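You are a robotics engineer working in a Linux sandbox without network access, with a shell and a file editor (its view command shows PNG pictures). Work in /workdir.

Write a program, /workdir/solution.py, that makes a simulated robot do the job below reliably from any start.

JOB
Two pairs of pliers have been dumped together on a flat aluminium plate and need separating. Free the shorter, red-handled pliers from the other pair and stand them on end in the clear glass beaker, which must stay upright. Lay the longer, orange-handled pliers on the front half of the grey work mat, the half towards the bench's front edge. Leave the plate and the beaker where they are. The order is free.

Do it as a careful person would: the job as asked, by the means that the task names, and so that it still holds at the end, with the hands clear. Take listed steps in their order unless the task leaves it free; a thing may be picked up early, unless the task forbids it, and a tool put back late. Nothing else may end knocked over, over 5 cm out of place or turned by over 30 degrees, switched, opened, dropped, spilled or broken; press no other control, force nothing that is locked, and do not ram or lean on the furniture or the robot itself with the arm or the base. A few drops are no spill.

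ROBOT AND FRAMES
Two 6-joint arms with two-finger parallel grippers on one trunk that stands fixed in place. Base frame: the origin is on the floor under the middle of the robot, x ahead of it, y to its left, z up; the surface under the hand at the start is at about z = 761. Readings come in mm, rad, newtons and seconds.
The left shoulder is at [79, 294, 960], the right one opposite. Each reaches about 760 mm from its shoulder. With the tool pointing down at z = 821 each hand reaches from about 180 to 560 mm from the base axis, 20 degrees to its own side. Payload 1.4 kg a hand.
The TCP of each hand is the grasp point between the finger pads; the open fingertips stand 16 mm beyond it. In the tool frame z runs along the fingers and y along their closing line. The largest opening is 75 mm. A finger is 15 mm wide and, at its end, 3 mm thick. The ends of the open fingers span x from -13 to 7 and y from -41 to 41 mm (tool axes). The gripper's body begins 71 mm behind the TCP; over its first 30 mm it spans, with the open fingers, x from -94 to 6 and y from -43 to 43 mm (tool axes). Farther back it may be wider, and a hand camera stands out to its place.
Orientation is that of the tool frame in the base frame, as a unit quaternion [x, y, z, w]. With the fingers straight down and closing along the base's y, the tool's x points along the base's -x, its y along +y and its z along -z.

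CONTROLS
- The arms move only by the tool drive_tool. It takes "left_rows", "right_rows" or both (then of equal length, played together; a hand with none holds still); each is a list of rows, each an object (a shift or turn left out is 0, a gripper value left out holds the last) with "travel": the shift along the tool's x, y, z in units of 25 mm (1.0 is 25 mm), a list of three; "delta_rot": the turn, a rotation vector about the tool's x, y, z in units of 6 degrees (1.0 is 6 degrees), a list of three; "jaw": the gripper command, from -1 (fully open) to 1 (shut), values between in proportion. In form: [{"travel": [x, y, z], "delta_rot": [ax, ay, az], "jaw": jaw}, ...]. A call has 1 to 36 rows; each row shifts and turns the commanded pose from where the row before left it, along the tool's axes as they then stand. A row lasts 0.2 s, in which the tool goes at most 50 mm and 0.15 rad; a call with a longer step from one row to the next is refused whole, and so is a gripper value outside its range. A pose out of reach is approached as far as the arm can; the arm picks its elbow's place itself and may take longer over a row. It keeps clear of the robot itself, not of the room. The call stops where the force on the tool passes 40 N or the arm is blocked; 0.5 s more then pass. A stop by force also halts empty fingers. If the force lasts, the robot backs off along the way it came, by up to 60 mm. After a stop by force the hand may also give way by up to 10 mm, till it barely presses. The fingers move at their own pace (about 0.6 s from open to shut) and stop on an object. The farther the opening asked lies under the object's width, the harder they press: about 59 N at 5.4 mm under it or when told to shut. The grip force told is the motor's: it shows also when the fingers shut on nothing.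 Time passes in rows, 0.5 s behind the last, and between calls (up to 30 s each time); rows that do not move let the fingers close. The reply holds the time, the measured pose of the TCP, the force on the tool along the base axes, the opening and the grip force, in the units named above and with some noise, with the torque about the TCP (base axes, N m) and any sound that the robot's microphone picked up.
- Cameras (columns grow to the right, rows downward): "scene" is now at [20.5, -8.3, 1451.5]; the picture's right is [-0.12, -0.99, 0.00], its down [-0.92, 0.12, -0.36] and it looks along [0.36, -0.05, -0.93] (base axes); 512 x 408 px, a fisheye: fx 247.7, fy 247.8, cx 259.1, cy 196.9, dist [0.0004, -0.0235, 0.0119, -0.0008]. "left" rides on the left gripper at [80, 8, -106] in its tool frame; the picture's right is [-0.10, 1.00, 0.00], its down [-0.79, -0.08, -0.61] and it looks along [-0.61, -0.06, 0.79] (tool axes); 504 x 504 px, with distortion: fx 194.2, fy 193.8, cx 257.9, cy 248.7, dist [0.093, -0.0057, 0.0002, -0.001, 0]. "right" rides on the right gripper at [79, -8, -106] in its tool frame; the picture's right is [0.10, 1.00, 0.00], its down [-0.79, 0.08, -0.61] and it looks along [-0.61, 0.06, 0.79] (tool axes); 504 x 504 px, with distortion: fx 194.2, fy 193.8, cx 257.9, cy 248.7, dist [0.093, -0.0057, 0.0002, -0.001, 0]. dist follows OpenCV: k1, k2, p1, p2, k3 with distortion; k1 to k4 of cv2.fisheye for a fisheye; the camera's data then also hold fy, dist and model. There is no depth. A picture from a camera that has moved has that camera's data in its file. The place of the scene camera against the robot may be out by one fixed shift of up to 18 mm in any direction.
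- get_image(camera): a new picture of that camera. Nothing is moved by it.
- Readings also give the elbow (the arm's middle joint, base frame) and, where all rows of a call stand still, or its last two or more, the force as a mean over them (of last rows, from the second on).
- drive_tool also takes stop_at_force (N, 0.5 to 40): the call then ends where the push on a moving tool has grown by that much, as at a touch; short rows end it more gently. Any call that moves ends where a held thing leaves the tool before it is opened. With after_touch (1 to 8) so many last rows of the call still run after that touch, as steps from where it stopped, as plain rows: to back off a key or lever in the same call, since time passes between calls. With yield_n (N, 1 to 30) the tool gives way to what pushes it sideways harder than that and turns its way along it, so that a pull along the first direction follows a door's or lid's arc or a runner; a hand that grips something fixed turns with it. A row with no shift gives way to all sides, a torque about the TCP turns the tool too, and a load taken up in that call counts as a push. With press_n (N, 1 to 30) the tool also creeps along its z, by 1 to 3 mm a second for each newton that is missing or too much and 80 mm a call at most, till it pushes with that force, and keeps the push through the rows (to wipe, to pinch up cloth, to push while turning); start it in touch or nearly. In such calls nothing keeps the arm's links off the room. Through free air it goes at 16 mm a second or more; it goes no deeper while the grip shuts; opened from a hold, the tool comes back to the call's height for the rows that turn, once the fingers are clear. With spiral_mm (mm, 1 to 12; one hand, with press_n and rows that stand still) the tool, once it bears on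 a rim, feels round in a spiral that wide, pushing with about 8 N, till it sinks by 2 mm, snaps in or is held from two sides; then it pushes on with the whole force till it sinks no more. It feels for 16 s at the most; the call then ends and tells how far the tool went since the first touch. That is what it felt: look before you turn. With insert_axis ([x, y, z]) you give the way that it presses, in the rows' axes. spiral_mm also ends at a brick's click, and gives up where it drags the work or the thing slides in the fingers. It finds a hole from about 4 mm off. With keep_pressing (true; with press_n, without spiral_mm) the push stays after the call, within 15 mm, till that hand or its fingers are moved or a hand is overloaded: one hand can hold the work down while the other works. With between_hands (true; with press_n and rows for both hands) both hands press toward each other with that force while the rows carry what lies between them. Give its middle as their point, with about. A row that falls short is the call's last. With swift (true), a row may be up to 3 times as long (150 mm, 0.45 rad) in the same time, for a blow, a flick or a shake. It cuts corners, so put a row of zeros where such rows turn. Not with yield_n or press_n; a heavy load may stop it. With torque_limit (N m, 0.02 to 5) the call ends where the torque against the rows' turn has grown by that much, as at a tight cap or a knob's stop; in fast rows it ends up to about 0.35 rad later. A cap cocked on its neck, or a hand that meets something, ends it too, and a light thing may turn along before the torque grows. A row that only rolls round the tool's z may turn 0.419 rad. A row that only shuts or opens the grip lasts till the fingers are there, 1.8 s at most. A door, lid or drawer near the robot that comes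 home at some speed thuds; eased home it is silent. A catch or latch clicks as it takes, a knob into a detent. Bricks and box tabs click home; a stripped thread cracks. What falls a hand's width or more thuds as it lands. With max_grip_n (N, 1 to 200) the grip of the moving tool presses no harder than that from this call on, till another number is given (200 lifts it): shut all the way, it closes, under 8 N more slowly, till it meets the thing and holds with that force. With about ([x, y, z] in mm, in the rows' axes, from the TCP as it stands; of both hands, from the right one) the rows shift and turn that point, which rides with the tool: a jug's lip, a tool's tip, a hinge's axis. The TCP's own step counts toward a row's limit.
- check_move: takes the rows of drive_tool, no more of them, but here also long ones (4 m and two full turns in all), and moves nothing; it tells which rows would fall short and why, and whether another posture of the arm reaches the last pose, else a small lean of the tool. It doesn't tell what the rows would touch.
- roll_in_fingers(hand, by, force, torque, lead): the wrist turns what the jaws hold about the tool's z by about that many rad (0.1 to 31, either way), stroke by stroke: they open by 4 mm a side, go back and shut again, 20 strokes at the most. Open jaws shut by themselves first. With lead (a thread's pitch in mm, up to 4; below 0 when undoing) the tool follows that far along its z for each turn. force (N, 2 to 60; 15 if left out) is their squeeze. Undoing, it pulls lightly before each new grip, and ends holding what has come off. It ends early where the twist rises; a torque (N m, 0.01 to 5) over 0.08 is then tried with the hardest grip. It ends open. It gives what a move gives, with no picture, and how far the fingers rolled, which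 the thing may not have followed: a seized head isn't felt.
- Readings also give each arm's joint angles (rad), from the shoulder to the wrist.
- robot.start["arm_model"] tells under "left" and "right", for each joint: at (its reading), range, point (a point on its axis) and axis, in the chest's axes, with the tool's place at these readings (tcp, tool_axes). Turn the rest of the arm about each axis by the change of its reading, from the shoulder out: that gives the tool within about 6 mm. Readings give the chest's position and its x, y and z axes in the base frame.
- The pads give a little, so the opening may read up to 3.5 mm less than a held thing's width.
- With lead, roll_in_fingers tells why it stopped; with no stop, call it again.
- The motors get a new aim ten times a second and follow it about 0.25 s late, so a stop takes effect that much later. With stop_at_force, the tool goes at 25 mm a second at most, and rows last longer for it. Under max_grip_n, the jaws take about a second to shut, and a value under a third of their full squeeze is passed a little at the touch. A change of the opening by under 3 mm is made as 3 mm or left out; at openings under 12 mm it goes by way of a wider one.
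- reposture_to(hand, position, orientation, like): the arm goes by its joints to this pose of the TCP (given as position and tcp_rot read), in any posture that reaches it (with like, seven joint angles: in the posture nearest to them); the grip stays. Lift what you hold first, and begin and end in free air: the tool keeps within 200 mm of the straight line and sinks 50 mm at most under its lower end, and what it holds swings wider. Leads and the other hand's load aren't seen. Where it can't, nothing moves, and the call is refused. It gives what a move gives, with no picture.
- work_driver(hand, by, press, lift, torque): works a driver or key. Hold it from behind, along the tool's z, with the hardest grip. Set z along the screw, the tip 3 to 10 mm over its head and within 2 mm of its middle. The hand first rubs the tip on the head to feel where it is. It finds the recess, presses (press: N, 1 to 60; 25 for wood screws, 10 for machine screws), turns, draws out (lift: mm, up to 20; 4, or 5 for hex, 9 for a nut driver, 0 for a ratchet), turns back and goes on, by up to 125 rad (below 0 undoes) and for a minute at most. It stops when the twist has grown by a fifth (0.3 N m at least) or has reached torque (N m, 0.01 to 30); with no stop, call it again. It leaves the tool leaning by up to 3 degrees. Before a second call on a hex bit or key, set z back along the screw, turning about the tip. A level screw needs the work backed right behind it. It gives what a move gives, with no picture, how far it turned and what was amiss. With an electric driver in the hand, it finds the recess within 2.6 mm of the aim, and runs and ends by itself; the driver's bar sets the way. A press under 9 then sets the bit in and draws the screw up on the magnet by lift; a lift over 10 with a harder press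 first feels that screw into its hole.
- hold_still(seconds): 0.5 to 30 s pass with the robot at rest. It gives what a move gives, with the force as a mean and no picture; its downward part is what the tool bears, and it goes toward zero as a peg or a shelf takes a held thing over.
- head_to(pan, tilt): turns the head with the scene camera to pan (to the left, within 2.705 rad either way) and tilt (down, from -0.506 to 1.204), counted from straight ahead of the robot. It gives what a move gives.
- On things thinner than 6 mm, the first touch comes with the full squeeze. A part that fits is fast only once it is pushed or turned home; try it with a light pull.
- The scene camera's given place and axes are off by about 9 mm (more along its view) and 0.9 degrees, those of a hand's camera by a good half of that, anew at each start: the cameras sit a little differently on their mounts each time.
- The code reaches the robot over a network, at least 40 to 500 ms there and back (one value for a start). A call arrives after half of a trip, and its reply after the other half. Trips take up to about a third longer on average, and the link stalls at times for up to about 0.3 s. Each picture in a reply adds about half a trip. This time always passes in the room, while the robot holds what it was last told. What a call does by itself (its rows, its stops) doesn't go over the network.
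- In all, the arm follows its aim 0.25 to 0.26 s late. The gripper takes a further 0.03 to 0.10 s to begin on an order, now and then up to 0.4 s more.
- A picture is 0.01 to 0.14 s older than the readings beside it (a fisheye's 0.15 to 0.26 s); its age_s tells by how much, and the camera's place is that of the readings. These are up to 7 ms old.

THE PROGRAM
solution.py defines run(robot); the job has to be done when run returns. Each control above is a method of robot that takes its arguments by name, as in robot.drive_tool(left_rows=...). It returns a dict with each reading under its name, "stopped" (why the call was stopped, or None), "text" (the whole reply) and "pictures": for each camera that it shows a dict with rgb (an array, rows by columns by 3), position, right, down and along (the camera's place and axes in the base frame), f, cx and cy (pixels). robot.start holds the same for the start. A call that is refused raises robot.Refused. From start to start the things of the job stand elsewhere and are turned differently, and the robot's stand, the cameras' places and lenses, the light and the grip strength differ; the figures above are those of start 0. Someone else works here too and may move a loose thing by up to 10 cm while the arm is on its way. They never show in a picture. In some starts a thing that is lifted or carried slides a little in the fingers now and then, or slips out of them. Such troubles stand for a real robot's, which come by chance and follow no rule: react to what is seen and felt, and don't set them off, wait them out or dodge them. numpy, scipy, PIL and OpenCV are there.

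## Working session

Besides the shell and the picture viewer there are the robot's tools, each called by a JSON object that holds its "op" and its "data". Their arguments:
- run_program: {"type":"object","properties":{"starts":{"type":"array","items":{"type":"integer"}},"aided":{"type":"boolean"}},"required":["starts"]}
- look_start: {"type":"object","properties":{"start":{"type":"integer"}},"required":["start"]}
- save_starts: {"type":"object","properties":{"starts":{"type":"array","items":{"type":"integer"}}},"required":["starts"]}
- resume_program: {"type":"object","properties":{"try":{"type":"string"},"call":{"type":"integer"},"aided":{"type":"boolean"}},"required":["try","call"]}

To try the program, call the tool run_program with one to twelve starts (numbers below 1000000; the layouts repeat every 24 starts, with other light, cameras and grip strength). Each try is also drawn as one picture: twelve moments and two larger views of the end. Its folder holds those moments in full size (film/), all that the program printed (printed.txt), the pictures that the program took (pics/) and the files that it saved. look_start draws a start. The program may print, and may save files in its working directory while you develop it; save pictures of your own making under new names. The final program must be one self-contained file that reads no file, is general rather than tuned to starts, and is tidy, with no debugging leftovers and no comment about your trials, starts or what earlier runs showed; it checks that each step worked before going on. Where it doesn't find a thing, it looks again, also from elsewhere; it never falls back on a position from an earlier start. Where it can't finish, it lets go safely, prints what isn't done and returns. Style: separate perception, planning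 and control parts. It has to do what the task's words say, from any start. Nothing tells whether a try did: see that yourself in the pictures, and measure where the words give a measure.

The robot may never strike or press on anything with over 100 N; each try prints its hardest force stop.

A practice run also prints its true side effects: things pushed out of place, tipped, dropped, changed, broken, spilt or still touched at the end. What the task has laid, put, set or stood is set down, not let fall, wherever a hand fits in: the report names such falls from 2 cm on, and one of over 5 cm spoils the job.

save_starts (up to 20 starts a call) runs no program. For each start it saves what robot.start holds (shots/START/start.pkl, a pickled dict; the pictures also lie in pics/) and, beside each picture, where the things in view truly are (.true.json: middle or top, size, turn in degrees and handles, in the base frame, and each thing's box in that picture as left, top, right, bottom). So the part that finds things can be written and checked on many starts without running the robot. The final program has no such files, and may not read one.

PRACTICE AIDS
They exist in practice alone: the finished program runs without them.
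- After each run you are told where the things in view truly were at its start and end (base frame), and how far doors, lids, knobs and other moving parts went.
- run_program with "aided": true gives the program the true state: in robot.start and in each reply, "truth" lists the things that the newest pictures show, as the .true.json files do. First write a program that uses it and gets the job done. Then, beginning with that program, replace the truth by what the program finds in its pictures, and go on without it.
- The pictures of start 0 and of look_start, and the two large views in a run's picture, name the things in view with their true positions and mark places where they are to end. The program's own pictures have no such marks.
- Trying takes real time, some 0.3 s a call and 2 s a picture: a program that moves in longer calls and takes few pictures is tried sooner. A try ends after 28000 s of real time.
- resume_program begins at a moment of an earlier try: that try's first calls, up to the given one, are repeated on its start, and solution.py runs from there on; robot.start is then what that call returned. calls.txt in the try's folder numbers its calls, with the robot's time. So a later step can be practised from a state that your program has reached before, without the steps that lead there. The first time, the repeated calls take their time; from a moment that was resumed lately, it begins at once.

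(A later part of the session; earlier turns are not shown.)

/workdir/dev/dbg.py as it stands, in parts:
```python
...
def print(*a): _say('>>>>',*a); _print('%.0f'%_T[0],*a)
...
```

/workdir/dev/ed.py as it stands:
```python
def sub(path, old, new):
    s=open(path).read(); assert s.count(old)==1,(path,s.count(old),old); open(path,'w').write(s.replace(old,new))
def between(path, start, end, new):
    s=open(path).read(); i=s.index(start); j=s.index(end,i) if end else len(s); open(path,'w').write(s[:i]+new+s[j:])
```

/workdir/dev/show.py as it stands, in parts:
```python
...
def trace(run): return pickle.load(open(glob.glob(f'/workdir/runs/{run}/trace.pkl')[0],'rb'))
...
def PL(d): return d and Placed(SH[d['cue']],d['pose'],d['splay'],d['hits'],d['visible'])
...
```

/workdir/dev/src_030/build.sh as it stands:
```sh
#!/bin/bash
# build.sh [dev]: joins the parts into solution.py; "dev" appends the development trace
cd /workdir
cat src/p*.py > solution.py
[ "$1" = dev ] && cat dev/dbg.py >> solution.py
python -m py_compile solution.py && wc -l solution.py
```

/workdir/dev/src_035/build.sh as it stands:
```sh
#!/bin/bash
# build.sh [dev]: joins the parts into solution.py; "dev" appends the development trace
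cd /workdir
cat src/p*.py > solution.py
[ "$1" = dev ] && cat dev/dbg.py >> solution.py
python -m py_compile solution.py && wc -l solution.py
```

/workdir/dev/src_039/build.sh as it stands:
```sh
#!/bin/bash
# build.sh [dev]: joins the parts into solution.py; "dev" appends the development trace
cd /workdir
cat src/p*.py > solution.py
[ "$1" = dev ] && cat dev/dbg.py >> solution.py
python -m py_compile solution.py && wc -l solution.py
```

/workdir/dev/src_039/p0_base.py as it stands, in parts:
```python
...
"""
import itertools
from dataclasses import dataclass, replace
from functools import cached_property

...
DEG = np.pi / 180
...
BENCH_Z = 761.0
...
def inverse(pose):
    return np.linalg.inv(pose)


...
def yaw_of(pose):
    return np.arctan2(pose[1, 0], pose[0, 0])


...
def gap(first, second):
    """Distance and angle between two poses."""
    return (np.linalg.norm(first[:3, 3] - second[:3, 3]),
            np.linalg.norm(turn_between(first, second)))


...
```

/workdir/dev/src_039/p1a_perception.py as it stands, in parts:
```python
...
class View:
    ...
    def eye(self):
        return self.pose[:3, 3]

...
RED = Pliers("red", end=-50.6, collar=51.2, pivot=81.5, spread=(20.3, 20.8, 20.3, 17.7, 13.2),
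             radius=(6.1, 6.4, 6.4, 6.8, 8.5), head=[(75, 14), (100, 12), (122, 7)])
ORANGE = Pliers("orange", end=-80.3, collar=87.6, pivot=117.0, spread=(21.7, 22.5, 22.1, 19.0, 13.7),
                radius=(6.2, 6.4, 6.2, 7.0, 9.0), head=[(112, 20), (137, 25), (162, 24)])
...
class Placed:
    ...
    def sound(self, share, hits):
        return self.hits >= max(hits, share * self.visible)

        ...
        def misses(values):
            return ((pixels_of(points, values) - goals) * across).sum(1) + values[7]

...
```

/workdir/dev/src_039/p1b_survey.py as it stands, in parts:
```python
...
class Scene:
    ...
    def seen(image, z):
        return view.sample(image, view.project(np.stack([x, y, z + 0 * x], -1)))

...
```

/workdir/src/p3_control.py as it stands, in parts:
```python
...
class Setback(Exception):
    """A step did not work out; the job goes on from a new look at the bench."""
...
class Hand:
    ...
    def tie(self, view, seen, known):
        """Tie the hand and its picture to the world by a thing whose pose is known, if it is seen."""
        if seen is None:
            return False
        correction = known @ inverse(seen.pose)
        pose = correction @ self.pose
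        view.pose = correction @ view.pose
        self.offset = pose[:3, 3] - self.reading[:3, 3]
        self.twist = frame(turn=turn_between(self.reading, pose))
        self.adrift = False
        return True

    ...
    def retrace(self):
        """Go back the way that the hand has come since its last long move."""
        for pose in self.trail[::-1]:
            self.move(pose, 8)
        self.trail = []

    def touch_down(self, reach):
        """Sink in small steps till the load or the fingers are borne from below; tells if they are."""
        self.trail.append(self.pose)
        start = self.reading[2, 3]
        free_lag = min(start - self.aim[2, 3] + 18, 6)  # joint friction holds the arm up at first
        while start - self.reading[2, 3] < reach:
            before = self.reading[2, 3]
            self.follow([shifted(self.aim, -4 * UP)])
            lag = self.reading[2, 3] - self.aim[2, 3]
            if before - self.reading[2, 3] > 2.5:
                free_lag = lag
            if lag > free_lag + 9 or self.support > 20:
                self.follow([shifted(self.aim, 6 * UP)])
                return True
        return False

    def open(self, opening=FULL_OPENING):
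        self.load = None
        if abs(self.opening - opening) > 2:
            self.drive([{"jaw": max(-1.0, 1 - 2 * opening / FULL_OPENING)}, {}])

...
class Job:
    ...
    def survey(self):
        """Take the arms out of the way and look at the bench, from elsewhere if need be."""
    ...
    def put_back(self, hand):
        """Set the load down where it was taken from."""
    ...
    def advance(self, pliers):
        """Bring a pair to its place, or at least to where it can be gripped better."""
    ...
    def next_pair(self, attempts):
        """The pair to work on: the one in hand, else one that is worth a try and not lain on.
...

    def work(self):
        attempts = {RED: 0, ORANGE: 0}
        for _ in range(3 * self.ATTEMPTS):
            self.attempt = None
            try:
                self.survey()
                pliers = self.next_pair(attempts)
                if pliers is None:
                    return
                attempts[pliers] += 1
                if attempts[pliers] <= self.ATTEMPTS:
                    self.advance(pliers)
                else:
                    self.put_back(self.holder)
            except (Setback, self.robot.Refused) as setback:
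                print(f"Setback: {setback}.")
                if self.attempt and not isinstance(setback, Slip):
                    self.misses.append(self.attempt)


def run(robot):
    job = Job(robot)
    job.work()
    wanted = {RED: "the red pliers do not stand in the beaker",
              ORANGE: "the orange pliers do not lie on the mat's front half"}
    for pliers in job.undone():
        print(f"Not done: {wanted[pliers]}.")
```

View /workdir/dev/a.png

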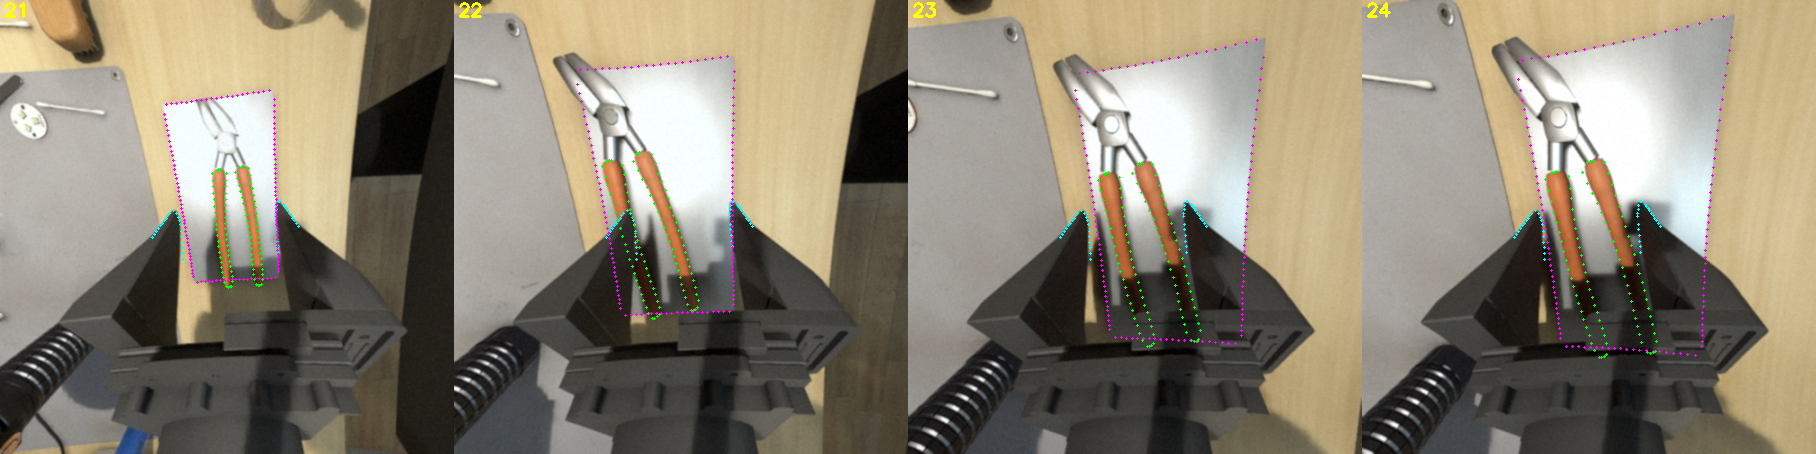

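```bash
cd /workdir && cat > dev/t84.py <<'EOF'
from show import *
import os
R=[]
for d in sorted(glob.glob('/workdir/runs/03[1259]_start*')+glob.glob('/workdir/runs/02[29]_start*')):
    d=os.path.basename(d)
    for e in trace(d)['log']:
        if e['kind']=='near' and e['reach']==15 and PL(e['m']).sound(.65,30):
            D=inverse(e['pair']['pose'])@e['m']['pose']
            R.append((np.linalg.norm(D[:3,3]),abs(yaw_of(D))/DEG,gap(D,np.eye(4))[1]/DEG,d,e['n']))
A=np.array([r[:3] for r in R]); print(len(A),np.percentile(A,[50,90,99,100],axis=0))
for r in R:
    if r[0]>8 or r[2]>7: print(np.array(r[:3]),*r[3:])
EOF
cd dev && python t84.py
```

```text
575 [[ 1.   0.1  0.8]
 [ 3.   0.3  2.6]
 [13.6  1.1  4.7]
 [28.1  9.3  9.3]]
[24.4  0.1  0.2] 022_start47 18
[8.6 0.4 1.6] 031_start55 22
[24.1  7.3  7.4] 032_start60 21
[16.3  0.1  0.1] 032_start61 18
[26.8  1.1  1.1] 035_start31 28
[17.3  0.4  0.5] 035_start31 29
[8.9 1.3 1.3] 039_start31 21
[28.1  9.3  9.3] 039_start78 22
[12.7  0.1  0.5] 039_start81 26
```

```bash
cd /workdir && python - <<'EOF'
exec(open('dev/ed.py').read())
sub('src/p3_control.py','''        if seen is None:
            raise Setback(f"the {pair.shape.cue} pliers are not where they were")
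''','''        if seen is None or (not first and gap(seen.pose, pair.pose)[0] > 15):
            raise Setback(f"the {pair.shape.cue} pliers are not where they were")
''')
EOF
src/build.sh dev; for s in 31 55 79 80 81 74; do bash dev/key.sh 039_start$s | grep -v PICK | cut -c1-150 | sed -n '2,200p' | grep -v "^.*!!" | head -24; echo; done
```

```text
1832 solution.py
 8.0 #3 SCENE plate [317. 49.6] rim [ 266.6 -172.5] stands False {'orange': [320, 89, 775, -90, 0, 80], 'red': [327, 90, 787, -92, 0, 94]}
 34.2 shut 54.0 
 38.2 #8 held FAILED 4/17 change [12.5 0.5 3.6] [ 0.4 -39.7 -2.8] grip at [ 1.8 -6. 27.3] splay 0.1
 38.2 STAND 1.07 -105 dip 32
 71.0 touch True F -0.8 lowest z 761.7 ypr [ -81.2 88.4 -156.1] lag [-0.1 2.6 -2.2]
 87.2 #14 SCENE plate [317.3 49.4] rim [ 267. -175.3] stands True {'orange': [322, 89, 776, -92, 0, 94]}
103.5 #16 near FAILED 45/94 [328.9 89.3 775.8] [-98.2 -0.4 -0.1] splay -0.1
103.5 >>>> Setback: the orange pliers are not where they were.
116.0 #17 SCENE plate [317.7 50.5] rim [ 266.7 -174.8] stands True {'orange': [305, 92, 775, -86, 12, 94]}
145.8 touch True F 3.3 tips z 771.8 lag [ 0.4 -2.2 7.6]
147.4 shut 45.3 
163.3 #22 SCENE plate [317.3 49.8] rim [ 266.9 -175.5] stands True {'orange': [308, 86, 776, -88, 0, 94]}
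194.5 touch True F 4.2 tips z 772.2 lag [-0.3 -1. 12.1]
196.0 shut 51.6 
200.0 LAY 0.60 (array([478. , 72.7, 773.1]), array([-80., 0., 8.]))
225.2 touch True F 3.4 lowest z 768.2 ypr [-80.3 -1.2 9.6] lag [-4.6 -0.4 7.1]
240.9 #32 SCENE plate [317.1 50.1] rim [ 266.9 -175.5] stands True {'orange': [476, 116, 769, -79, 0, 91]}

 8.9 #3 SCENE plate [316.1 42.5] rim [ 269. -181.1] stands False {'orange': [319, 82, 776, -89, 0, 81], 'red': [326, 83, 788, -91, 1, 94]}
 30.7 shut 54.6 
 35.0 >>>> Setback: the red pliers have slipped out of the fingers.
 41.2 #8 SCENE plate [316.3 41.9] rim [ 269.2 -181.2] stands False {'orange': [322, 82, 776, -91, 0, 67], 'red': [317, 90, 788, -91, 0, 94]}
 53.1 #9 near FAILED 23/18 [320.3 81.4 776.3] [-92.1 -0.4 0.3] splay 0.3
 70.2 shut 54.6 
 74.5 #13 held FAILED 1/15 change [15. -0.7 -0.3] [ 5.9 -5.4 -0.6] grip at [-22.1 2.5 28.6] splay 0.4
 74.5 STAND 1.07 -112 dip 30
114.3 touch True F 0.4 lowest z 762.1 ypr [ -77.7 89. -144.8] lag [-0.3 3.4 0.4]
131.3 #19 SCENE plate [316. 42.6] rim [ 269.8 -183.4] stands True {'orange': [319, 82, 776, -90, 0, 94]}
162.5 touch True F 4.5 tips z 772.6 lag [2.3 2.8 9.6]
164.1 shut 52.2 
168.5 LAY 0.75 (array([499.1, 77. , 775.7]), array([112., 0., -15.]))
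203.7 touch True F 1.5 lowest z 772.6 ypr [112.3 -0.3 -16.9] lag [-6.5 -5.9 -4.1]
222.7 #29 SCENE plate [316.3 42.2] rim [ 269.8 -184. ] stands True {'orange': [524, 28, 769, 112, 0, 94]}

 8.0 #3 SCENE plate [317.9 27.7] rim [ 271. -195.7] stands False {'orange': [321, 68, 775, -90, 0, 81], 'red': [329, 69, 787, -91, 1, 94]}
 30.8 shut 53.8 
 34.8 #8 held FAILED 3/18 change [9.6 2.8 1.6] [ 1.2 -40.7 -3.3] grip at [ 6.6 -8.2 25.6] splay 0.1
 34.8 STAND 1.07 -105 dip 35
 69.3 touch True F -1.1 lowest z 762.4 ypr [-111.6 88.8 173.7] lag [-2. 4.5 0.7]
 85.7 #14 SCENE plate [318.2 27.5] rim [ 271.6 -197.3] stands True {'orange': [326, 68, 775, -92, 0, 94]}
110.9 touch True F 5.7 tips z 771.7 lag [ 1.8 -0.8 12.5]
112.4 shut 52.3 
116.4 LAY 0.63 (array([491.6, 58.2, 775.7]), array([108., 0., -15.]))
147.8 touch True F 0.1 lowest z 772.8 ypr [108.3 -0.6 -16.5] lag [-8.7 -4.2 -4. ]
165.0 #24 SCENE plate [317.8 28. ] rim [ 271.5 -197.2] stands True {'orange': [511, 15, 769, 109, 0, 94]}

 7.9 #3 SCENE plate [374. 34.4] rim [ 385.8 -201. ] stands False {'orange': [377, 74, 776, -89, 0, 80], 'red': [384, 75, 788, -92, 1, 94]}
 30.4 shut 53.6 
 32.7 >>>> Setback: the left arm was stopped: stopped in row 7 (left hand): the held thing left the tool; the commanded pose is now the measured one.
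 37.5 >>>> Setback: the red pliers have slipped out of the fingers.
 38.6 #8 SCENE plate [374. 34.5] rim [ 385.8 -200.4] stands False {'orange': [380, 75, 776, -92, 1, 73], 'red': [375, 82, 788, -94, -1, 94]}
 60.6 shut 54.5 
 64.6 >>>> Setback: the red pliers have slipped out of the fingers.
 70.1 #13 SCENE plate [374. 34.6] rim [ 385.8 -200.4] stands False {'orange': [379, 73, 776, -90, 0, 67], 'red': [372, 94, 788, -101, 0, 94]}
 80.7 #14 near FAILED 27/24 [377.7 73.7 776.5] [-90.9 0. -0.3] splay -0.1
 94.9 shut 55.4 
 98.7 #18 held FAILED 2/25 change [45.2 -4.5 13.2] [ -2.6 -10.6 -2. ] grip at [-61.1 -5.3 24. ] splay -0.1
 98.7 STAND 1.02 -82 dip 20
127.8 touch True F -0.5 lowest z 765.5 ypr [ -51.4 88.5 -148.8] lag [-2.4 2.4 -7.1]
143.3 #24 SCENE plate [374. 34.7] rim [ 387.1 -201.8] stands True {'orange': [379, 75, 775, -91, 0, 94]}
168.6 touch True F 3.5 tips z 772.0 lag [ 0.8 -3.5 9.6]
170.0 shut 55.0 
173.8 LAY 0.68 (array([528.9, 56.9, 775.7]), array([-84., 0., 15.]))
193.5 touch True F 2.2 lowest z 775.3 ypr [-83.8 -0.4 16. ] lag [-8.9 2.3 -0.3]
206.6 #34 SCENE plate [374. 34.4] rim [ 387. -201.9] stands True {'orange': [529, 100, 769, -82, 0, 92]}

 9.2 #3 SCENE plate [391.5 129.8] rim [ 326.9 -119.6] stands False {'orange': [395, 169, 776, -90, 0, 80], 'red': [402, 169, 788, -91, 1, 93]}
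 17.5 #4 near FAILED 22/20 [391.7 170.2 775.9] [-89.8 -2.1 -0.3] splay 0.0
 41.4 shut 52.7 
 46.1 >>>> Setback: the red pliers have slipped out of the fingers.
 51.7 #8 SCENE plate [392.3 129.5] rim [ 327.2 -119.7] stands False {'orange': [399, 169, 776, -91, 0, 79], 'red': [397, 179, 788, -95, 0, 94]}
 60.7 #9 near FAILED 21/19 [398.9 169.3 775.6] [-91.7 -0.7 1. ] splay 0.3
 84.8 shut 54.0 
 89.2 #13 held FAILED 0/14 change [12. -4. 0.] [ 0. 0. -0.] grip at [-17.5 1.2 26.1] splay 0.3
 89.2 STAND 1.05 -112 dip 30
136.8 touch True F 0.3 lowest z 765.6 ypr [ -74.9 87.6 -142.1] lag [-0.7 1.5 1.8]
154.4 #19 SCENE plate [392.3 129.3] rim [ 326.9 -119.9] stands True {'orange': [400, 169, 776, -92, 0, 94]}
168.9 #21 near FAILED 42/82 [397.2 176.2 776.3] [-102.8 0.2 0. ] splay -0.3
168.9 >>>> Setback: the orange pliers are not where they were.
178.9 #22 SCENE plate [392. 129.6] rim [ 327.1 -119.9] stands True {'orange': [382, 179, 776, -96, 6, 94]}
210.9 touch True F 4.8 tips z 771.5 lag [ 0. -0. 11.3]
212.6 shut 50.2 
229.6 #27 SCENE plate [391.6 129.5] rim [ 326.8 -119.9] stands True {'orange': [381, 176, 776, -97, 0, 94]}
260.3 touch True F 7.7 tips z 771.1 lag [-3. -1.5 11.8]
262.0 shut 52.5 
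266.4 >>>> Setback: the orange pliers have slipped out of the fingers.
272.2 #32 SCENE plate [392.8 129.4] rim [ 326.9 -119.7] stands True {'orange': [382, 183, 776, -97, 0, 94]}
305.6 touch True F 6.2 tips z 770.4 lag [ 2.8 -2. 10. ]
307.4 shut 52.7 
312.0 >>>> Setback: the orange pliers have slipped out of the fingers.

 9.0 #3 SCENE plate [311.6 160.8] rim [ 379.3 -193.6] stands False {'orange': [315, 202, 775, -89, 0, 81], 'red': [323, 202, 787, -90, 1, 94]}
 35.8 shut 53.8 
 40.1 #8 held FAILED 1/12 change [22.5 -2.1 -9.6] [ 4.6 24.6 1.7] grip at [-28.7 -0.6 25.6] splay 0.1
 40.1 STAND 1.07 -60 dip 27
 79.2 touch True F -0.6 lowest z 764.8 ypr [ -56. 88.1 -176.1] lag [-2.1 3.7 -5.8]
 96.4 #14 SCENE plate [311.5 160.8] rim [ 379.3 -193.6] stands True {'orange': [319, 201, 776, -92, 0, 94]}
123.9 touch True F 9.8 tips z 771.6 lag [ 2.3 -1. 11.1]
125.6 shut 55.2 
127.8 >>>> Setback: the orange pliers have slipped out of the fingers.
133.8 #19 SCENE plate [311.8 160.9] rim [ 379.3 -193.6] stands True {'orange': [313, 206, 776, -92, 0, 94]}
165.1 touch True F 10.9 tips z 772.1 lag [ 3.4 -0.9 12.8]
167.3 shut 54.9 
171.7 LAY 0.83 (array([456.2, 187.5, 773.1]), array([93., 0., -8.]))
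205.8 touch True F 3.8 lowest z 772.1 ypr [92.5 0.6 -9. ] lag [-6.8 1.7 6. ]
221.9 #29 SCENE plate [311.8 160.8] rim [ 379.3 -193.6] stands True {'orange': [462, 156, 769, 93, 0, 94]}
```

```bash
cd /workdir && python - <<'EOF'
import glob,re,os
tot=0;sl=0
for d in sorted(glob.glob('runs/019*')+glob.glob('runs/02[0-2]*')+glob.glob('runs/03[1259]*')):
    L=open(d+'/trace.txt').read().split('\n'); tot+=1; out=[]
    for i,l in enumerate(L):
        if 'have slipped' in l:
            t=float(l.split()[0]); ts=[float(x.split()[0]) for x in L[:i] if ' shut ' in x and '>>>>' not in x][-1]
            t0=[float(x.split()[0]) for x in L[max(0,i-4):i] if '!!' in x]
            out.append('%s %.0f'%(l.split('the ')[1][0],(t0[0] if t0 else t)-ts))
    if out: sl+=1; print(os.path.basename(d),out)
print(tot,sl)
EOF
```

```text
019_start13 ['o 15']
019_start8 ['r 3']
020_start11 ['r 4']
020_start15 ['r 5', 'r 4', 'r 11', 'r 4', 'r 4', 'r 5', 'o 3', 'o 2']
020_start23 ['r 7']
021_start24 ['r 3', 'r 7']
021_start30 ['r 4']
021_start31 ['r 4', 'o 2']
021_start34 ['o 4']
021_start35 ['o 2']
022_start39 ['r 4', 'r 2', 'r 4', 'r 4']
022_start44 ['r 20']
031_start55 ['r 4', 'r 4']
032_start60 ['o 3']
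032_start63 ['r 3', 'r 4', 'r 4', 'r 4', 'o 4', 'o 9']
032_start69 ['r 4', 'o 9', 'o 4']
035_start24 ['r 3', 'o 5', 'o 3']
035_start30 ['r 4', 'r 14', 'r 53', 'r 7', 'o 2']
035_start31 ['o 4']
035_start34 ['r 4', 'o 3', 'o 9']
035_start44 ['o 4', 'o 3', 'o 3']
035_start55 ['r 15', 'o 12']
035_start63 ['o 4']
035_start69 ['o 3']
039_start55 ['r 4']
039_start74 ['o 2']
039_start78 ['o 2', 'o 4']
039_start80 ['r 2', 'r 4']
039_start81 ['r 5', 'o 4', 'o 5']
88 29
```

```bash
cd /workdir && python - <<'EOF'
exec(open('dev/ed.py').read())
sub('src/p3_control.py','''        while start - self.reading[2, 3] < reach:
            before = self.reading[2, 3]
''','''        for _ in range(int(reach / 4) + 15):
            before = self.reading[2, 3]
            if start - before >= reach:
                break
''')
between('src/p3_control.py','    def work(self):','def run(robot):','''    def work(self):
        """Look, do the next step, and look again, till nothing is left that is worth a try."""
        attempts = {RED: 0, ORANGE: 0}
        for _ in range(3 * self.ATTEMPTS):
            self.attempt = None
            with self.guarded():
                self.survey()
                pliers = self.next_pair(attempts)
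                if pliers is None:
                    return
                attempts[pliers] += 1
                if attempts[pliers] <= self.ATTEMPTS:
                    self.advance(pliers)
                else:
                    self.put_back(self.holder)

    def let_go(self):
        """Set down straight below whatever could not even be put back."""
        hand = self.holder
        with self.guarded():
            if hand and hand.touch_down(hand.lowest - BENCH_Z + 30):
                hand.open()
                hand.retrace()

    @contextmanager
    def guarded(self):
        """Note a setback, so that the same step is not tried in the same way again."""
        try:
            yield
        except (Setback, self.robot.Refused) as setback:
            print(f"Setback: {setback}.")
            if self.attempt and not isinstance(setback, Slip):
                self.misses.append(self.attempt)


''')
sub('src/p3_control.py','''    job.work()
''','''    job.work()
    job.let_go()
''')
sub('src/p0_base.py','import itertools\n','import itertools\nfrom contextlib import contextmanager\n')
EOF
tail -55 src/p3_control.py; src/build.sh dev
```

```text
    def next_pair(self, attempts):
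        """The pair to work on: the one in hand, else one that is worth a try and not lain on.

        Orange pliers that have fallen onto their place are taken up and laid down properly.
        """
        if self.holder:
            return self.holder.load.shape
        wanted = self.undone() + ([] if self.orange_set_down else [ORANGE])
        return next((pliers for pliers in wanted
                     if attempts[pliers] < self.ATTEMPTS and (pliers is RED or not piled(self.scene))), None)

    def work(self):
        """Look, do the next step, and look again, till nothing is left that is worth a try."""
        attempts = {RED: 0, ORANGE: 0}
        for _ in range(3 * self.ATTEMPTS):
            self.attempt = None
            with self.guarded():
                self.survey()
                pliers = self.next_pair(attempts)
                if pliers is None:
                    return
                attempts[pliers] += 1
                if attempts[pliers] <= self.ATTEMPTS:
                    self.advance(pliers)
                else:
                    self.put_back(self.holder)

    def let_go(self):
        """Set down straight below whatever could not even be put back."""
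        hand = self.holder
        with self.guarded():
            if hand and hand.touch_down(hand.lowest - BENCH_Z + 30):
                hand.open()
                hand.retrace()

    @contextmanager
    def guarded(self):
        """Note a setback, so that the same step is not tried in the same way again."""
        try:
            yield
        except (Setback, self.robot.Refused) as setback:
            print(f"Setback: {setback}.")
            if self.attempt and not isinstance(setback, Slip):
                self.misses.append(self.attempt)


def run(robot):
    job = Job(robot)
    job.work()
    job.let_go()
    wanted = {RED: "the red pliers do not stand in the beaker",
              ORANGE: "the orange pliers do not lie on the mat's front half"}
    for pliers in job.undone():
        print(f"Not done: {wanted[pliers]}.")
1851 solution.py
```

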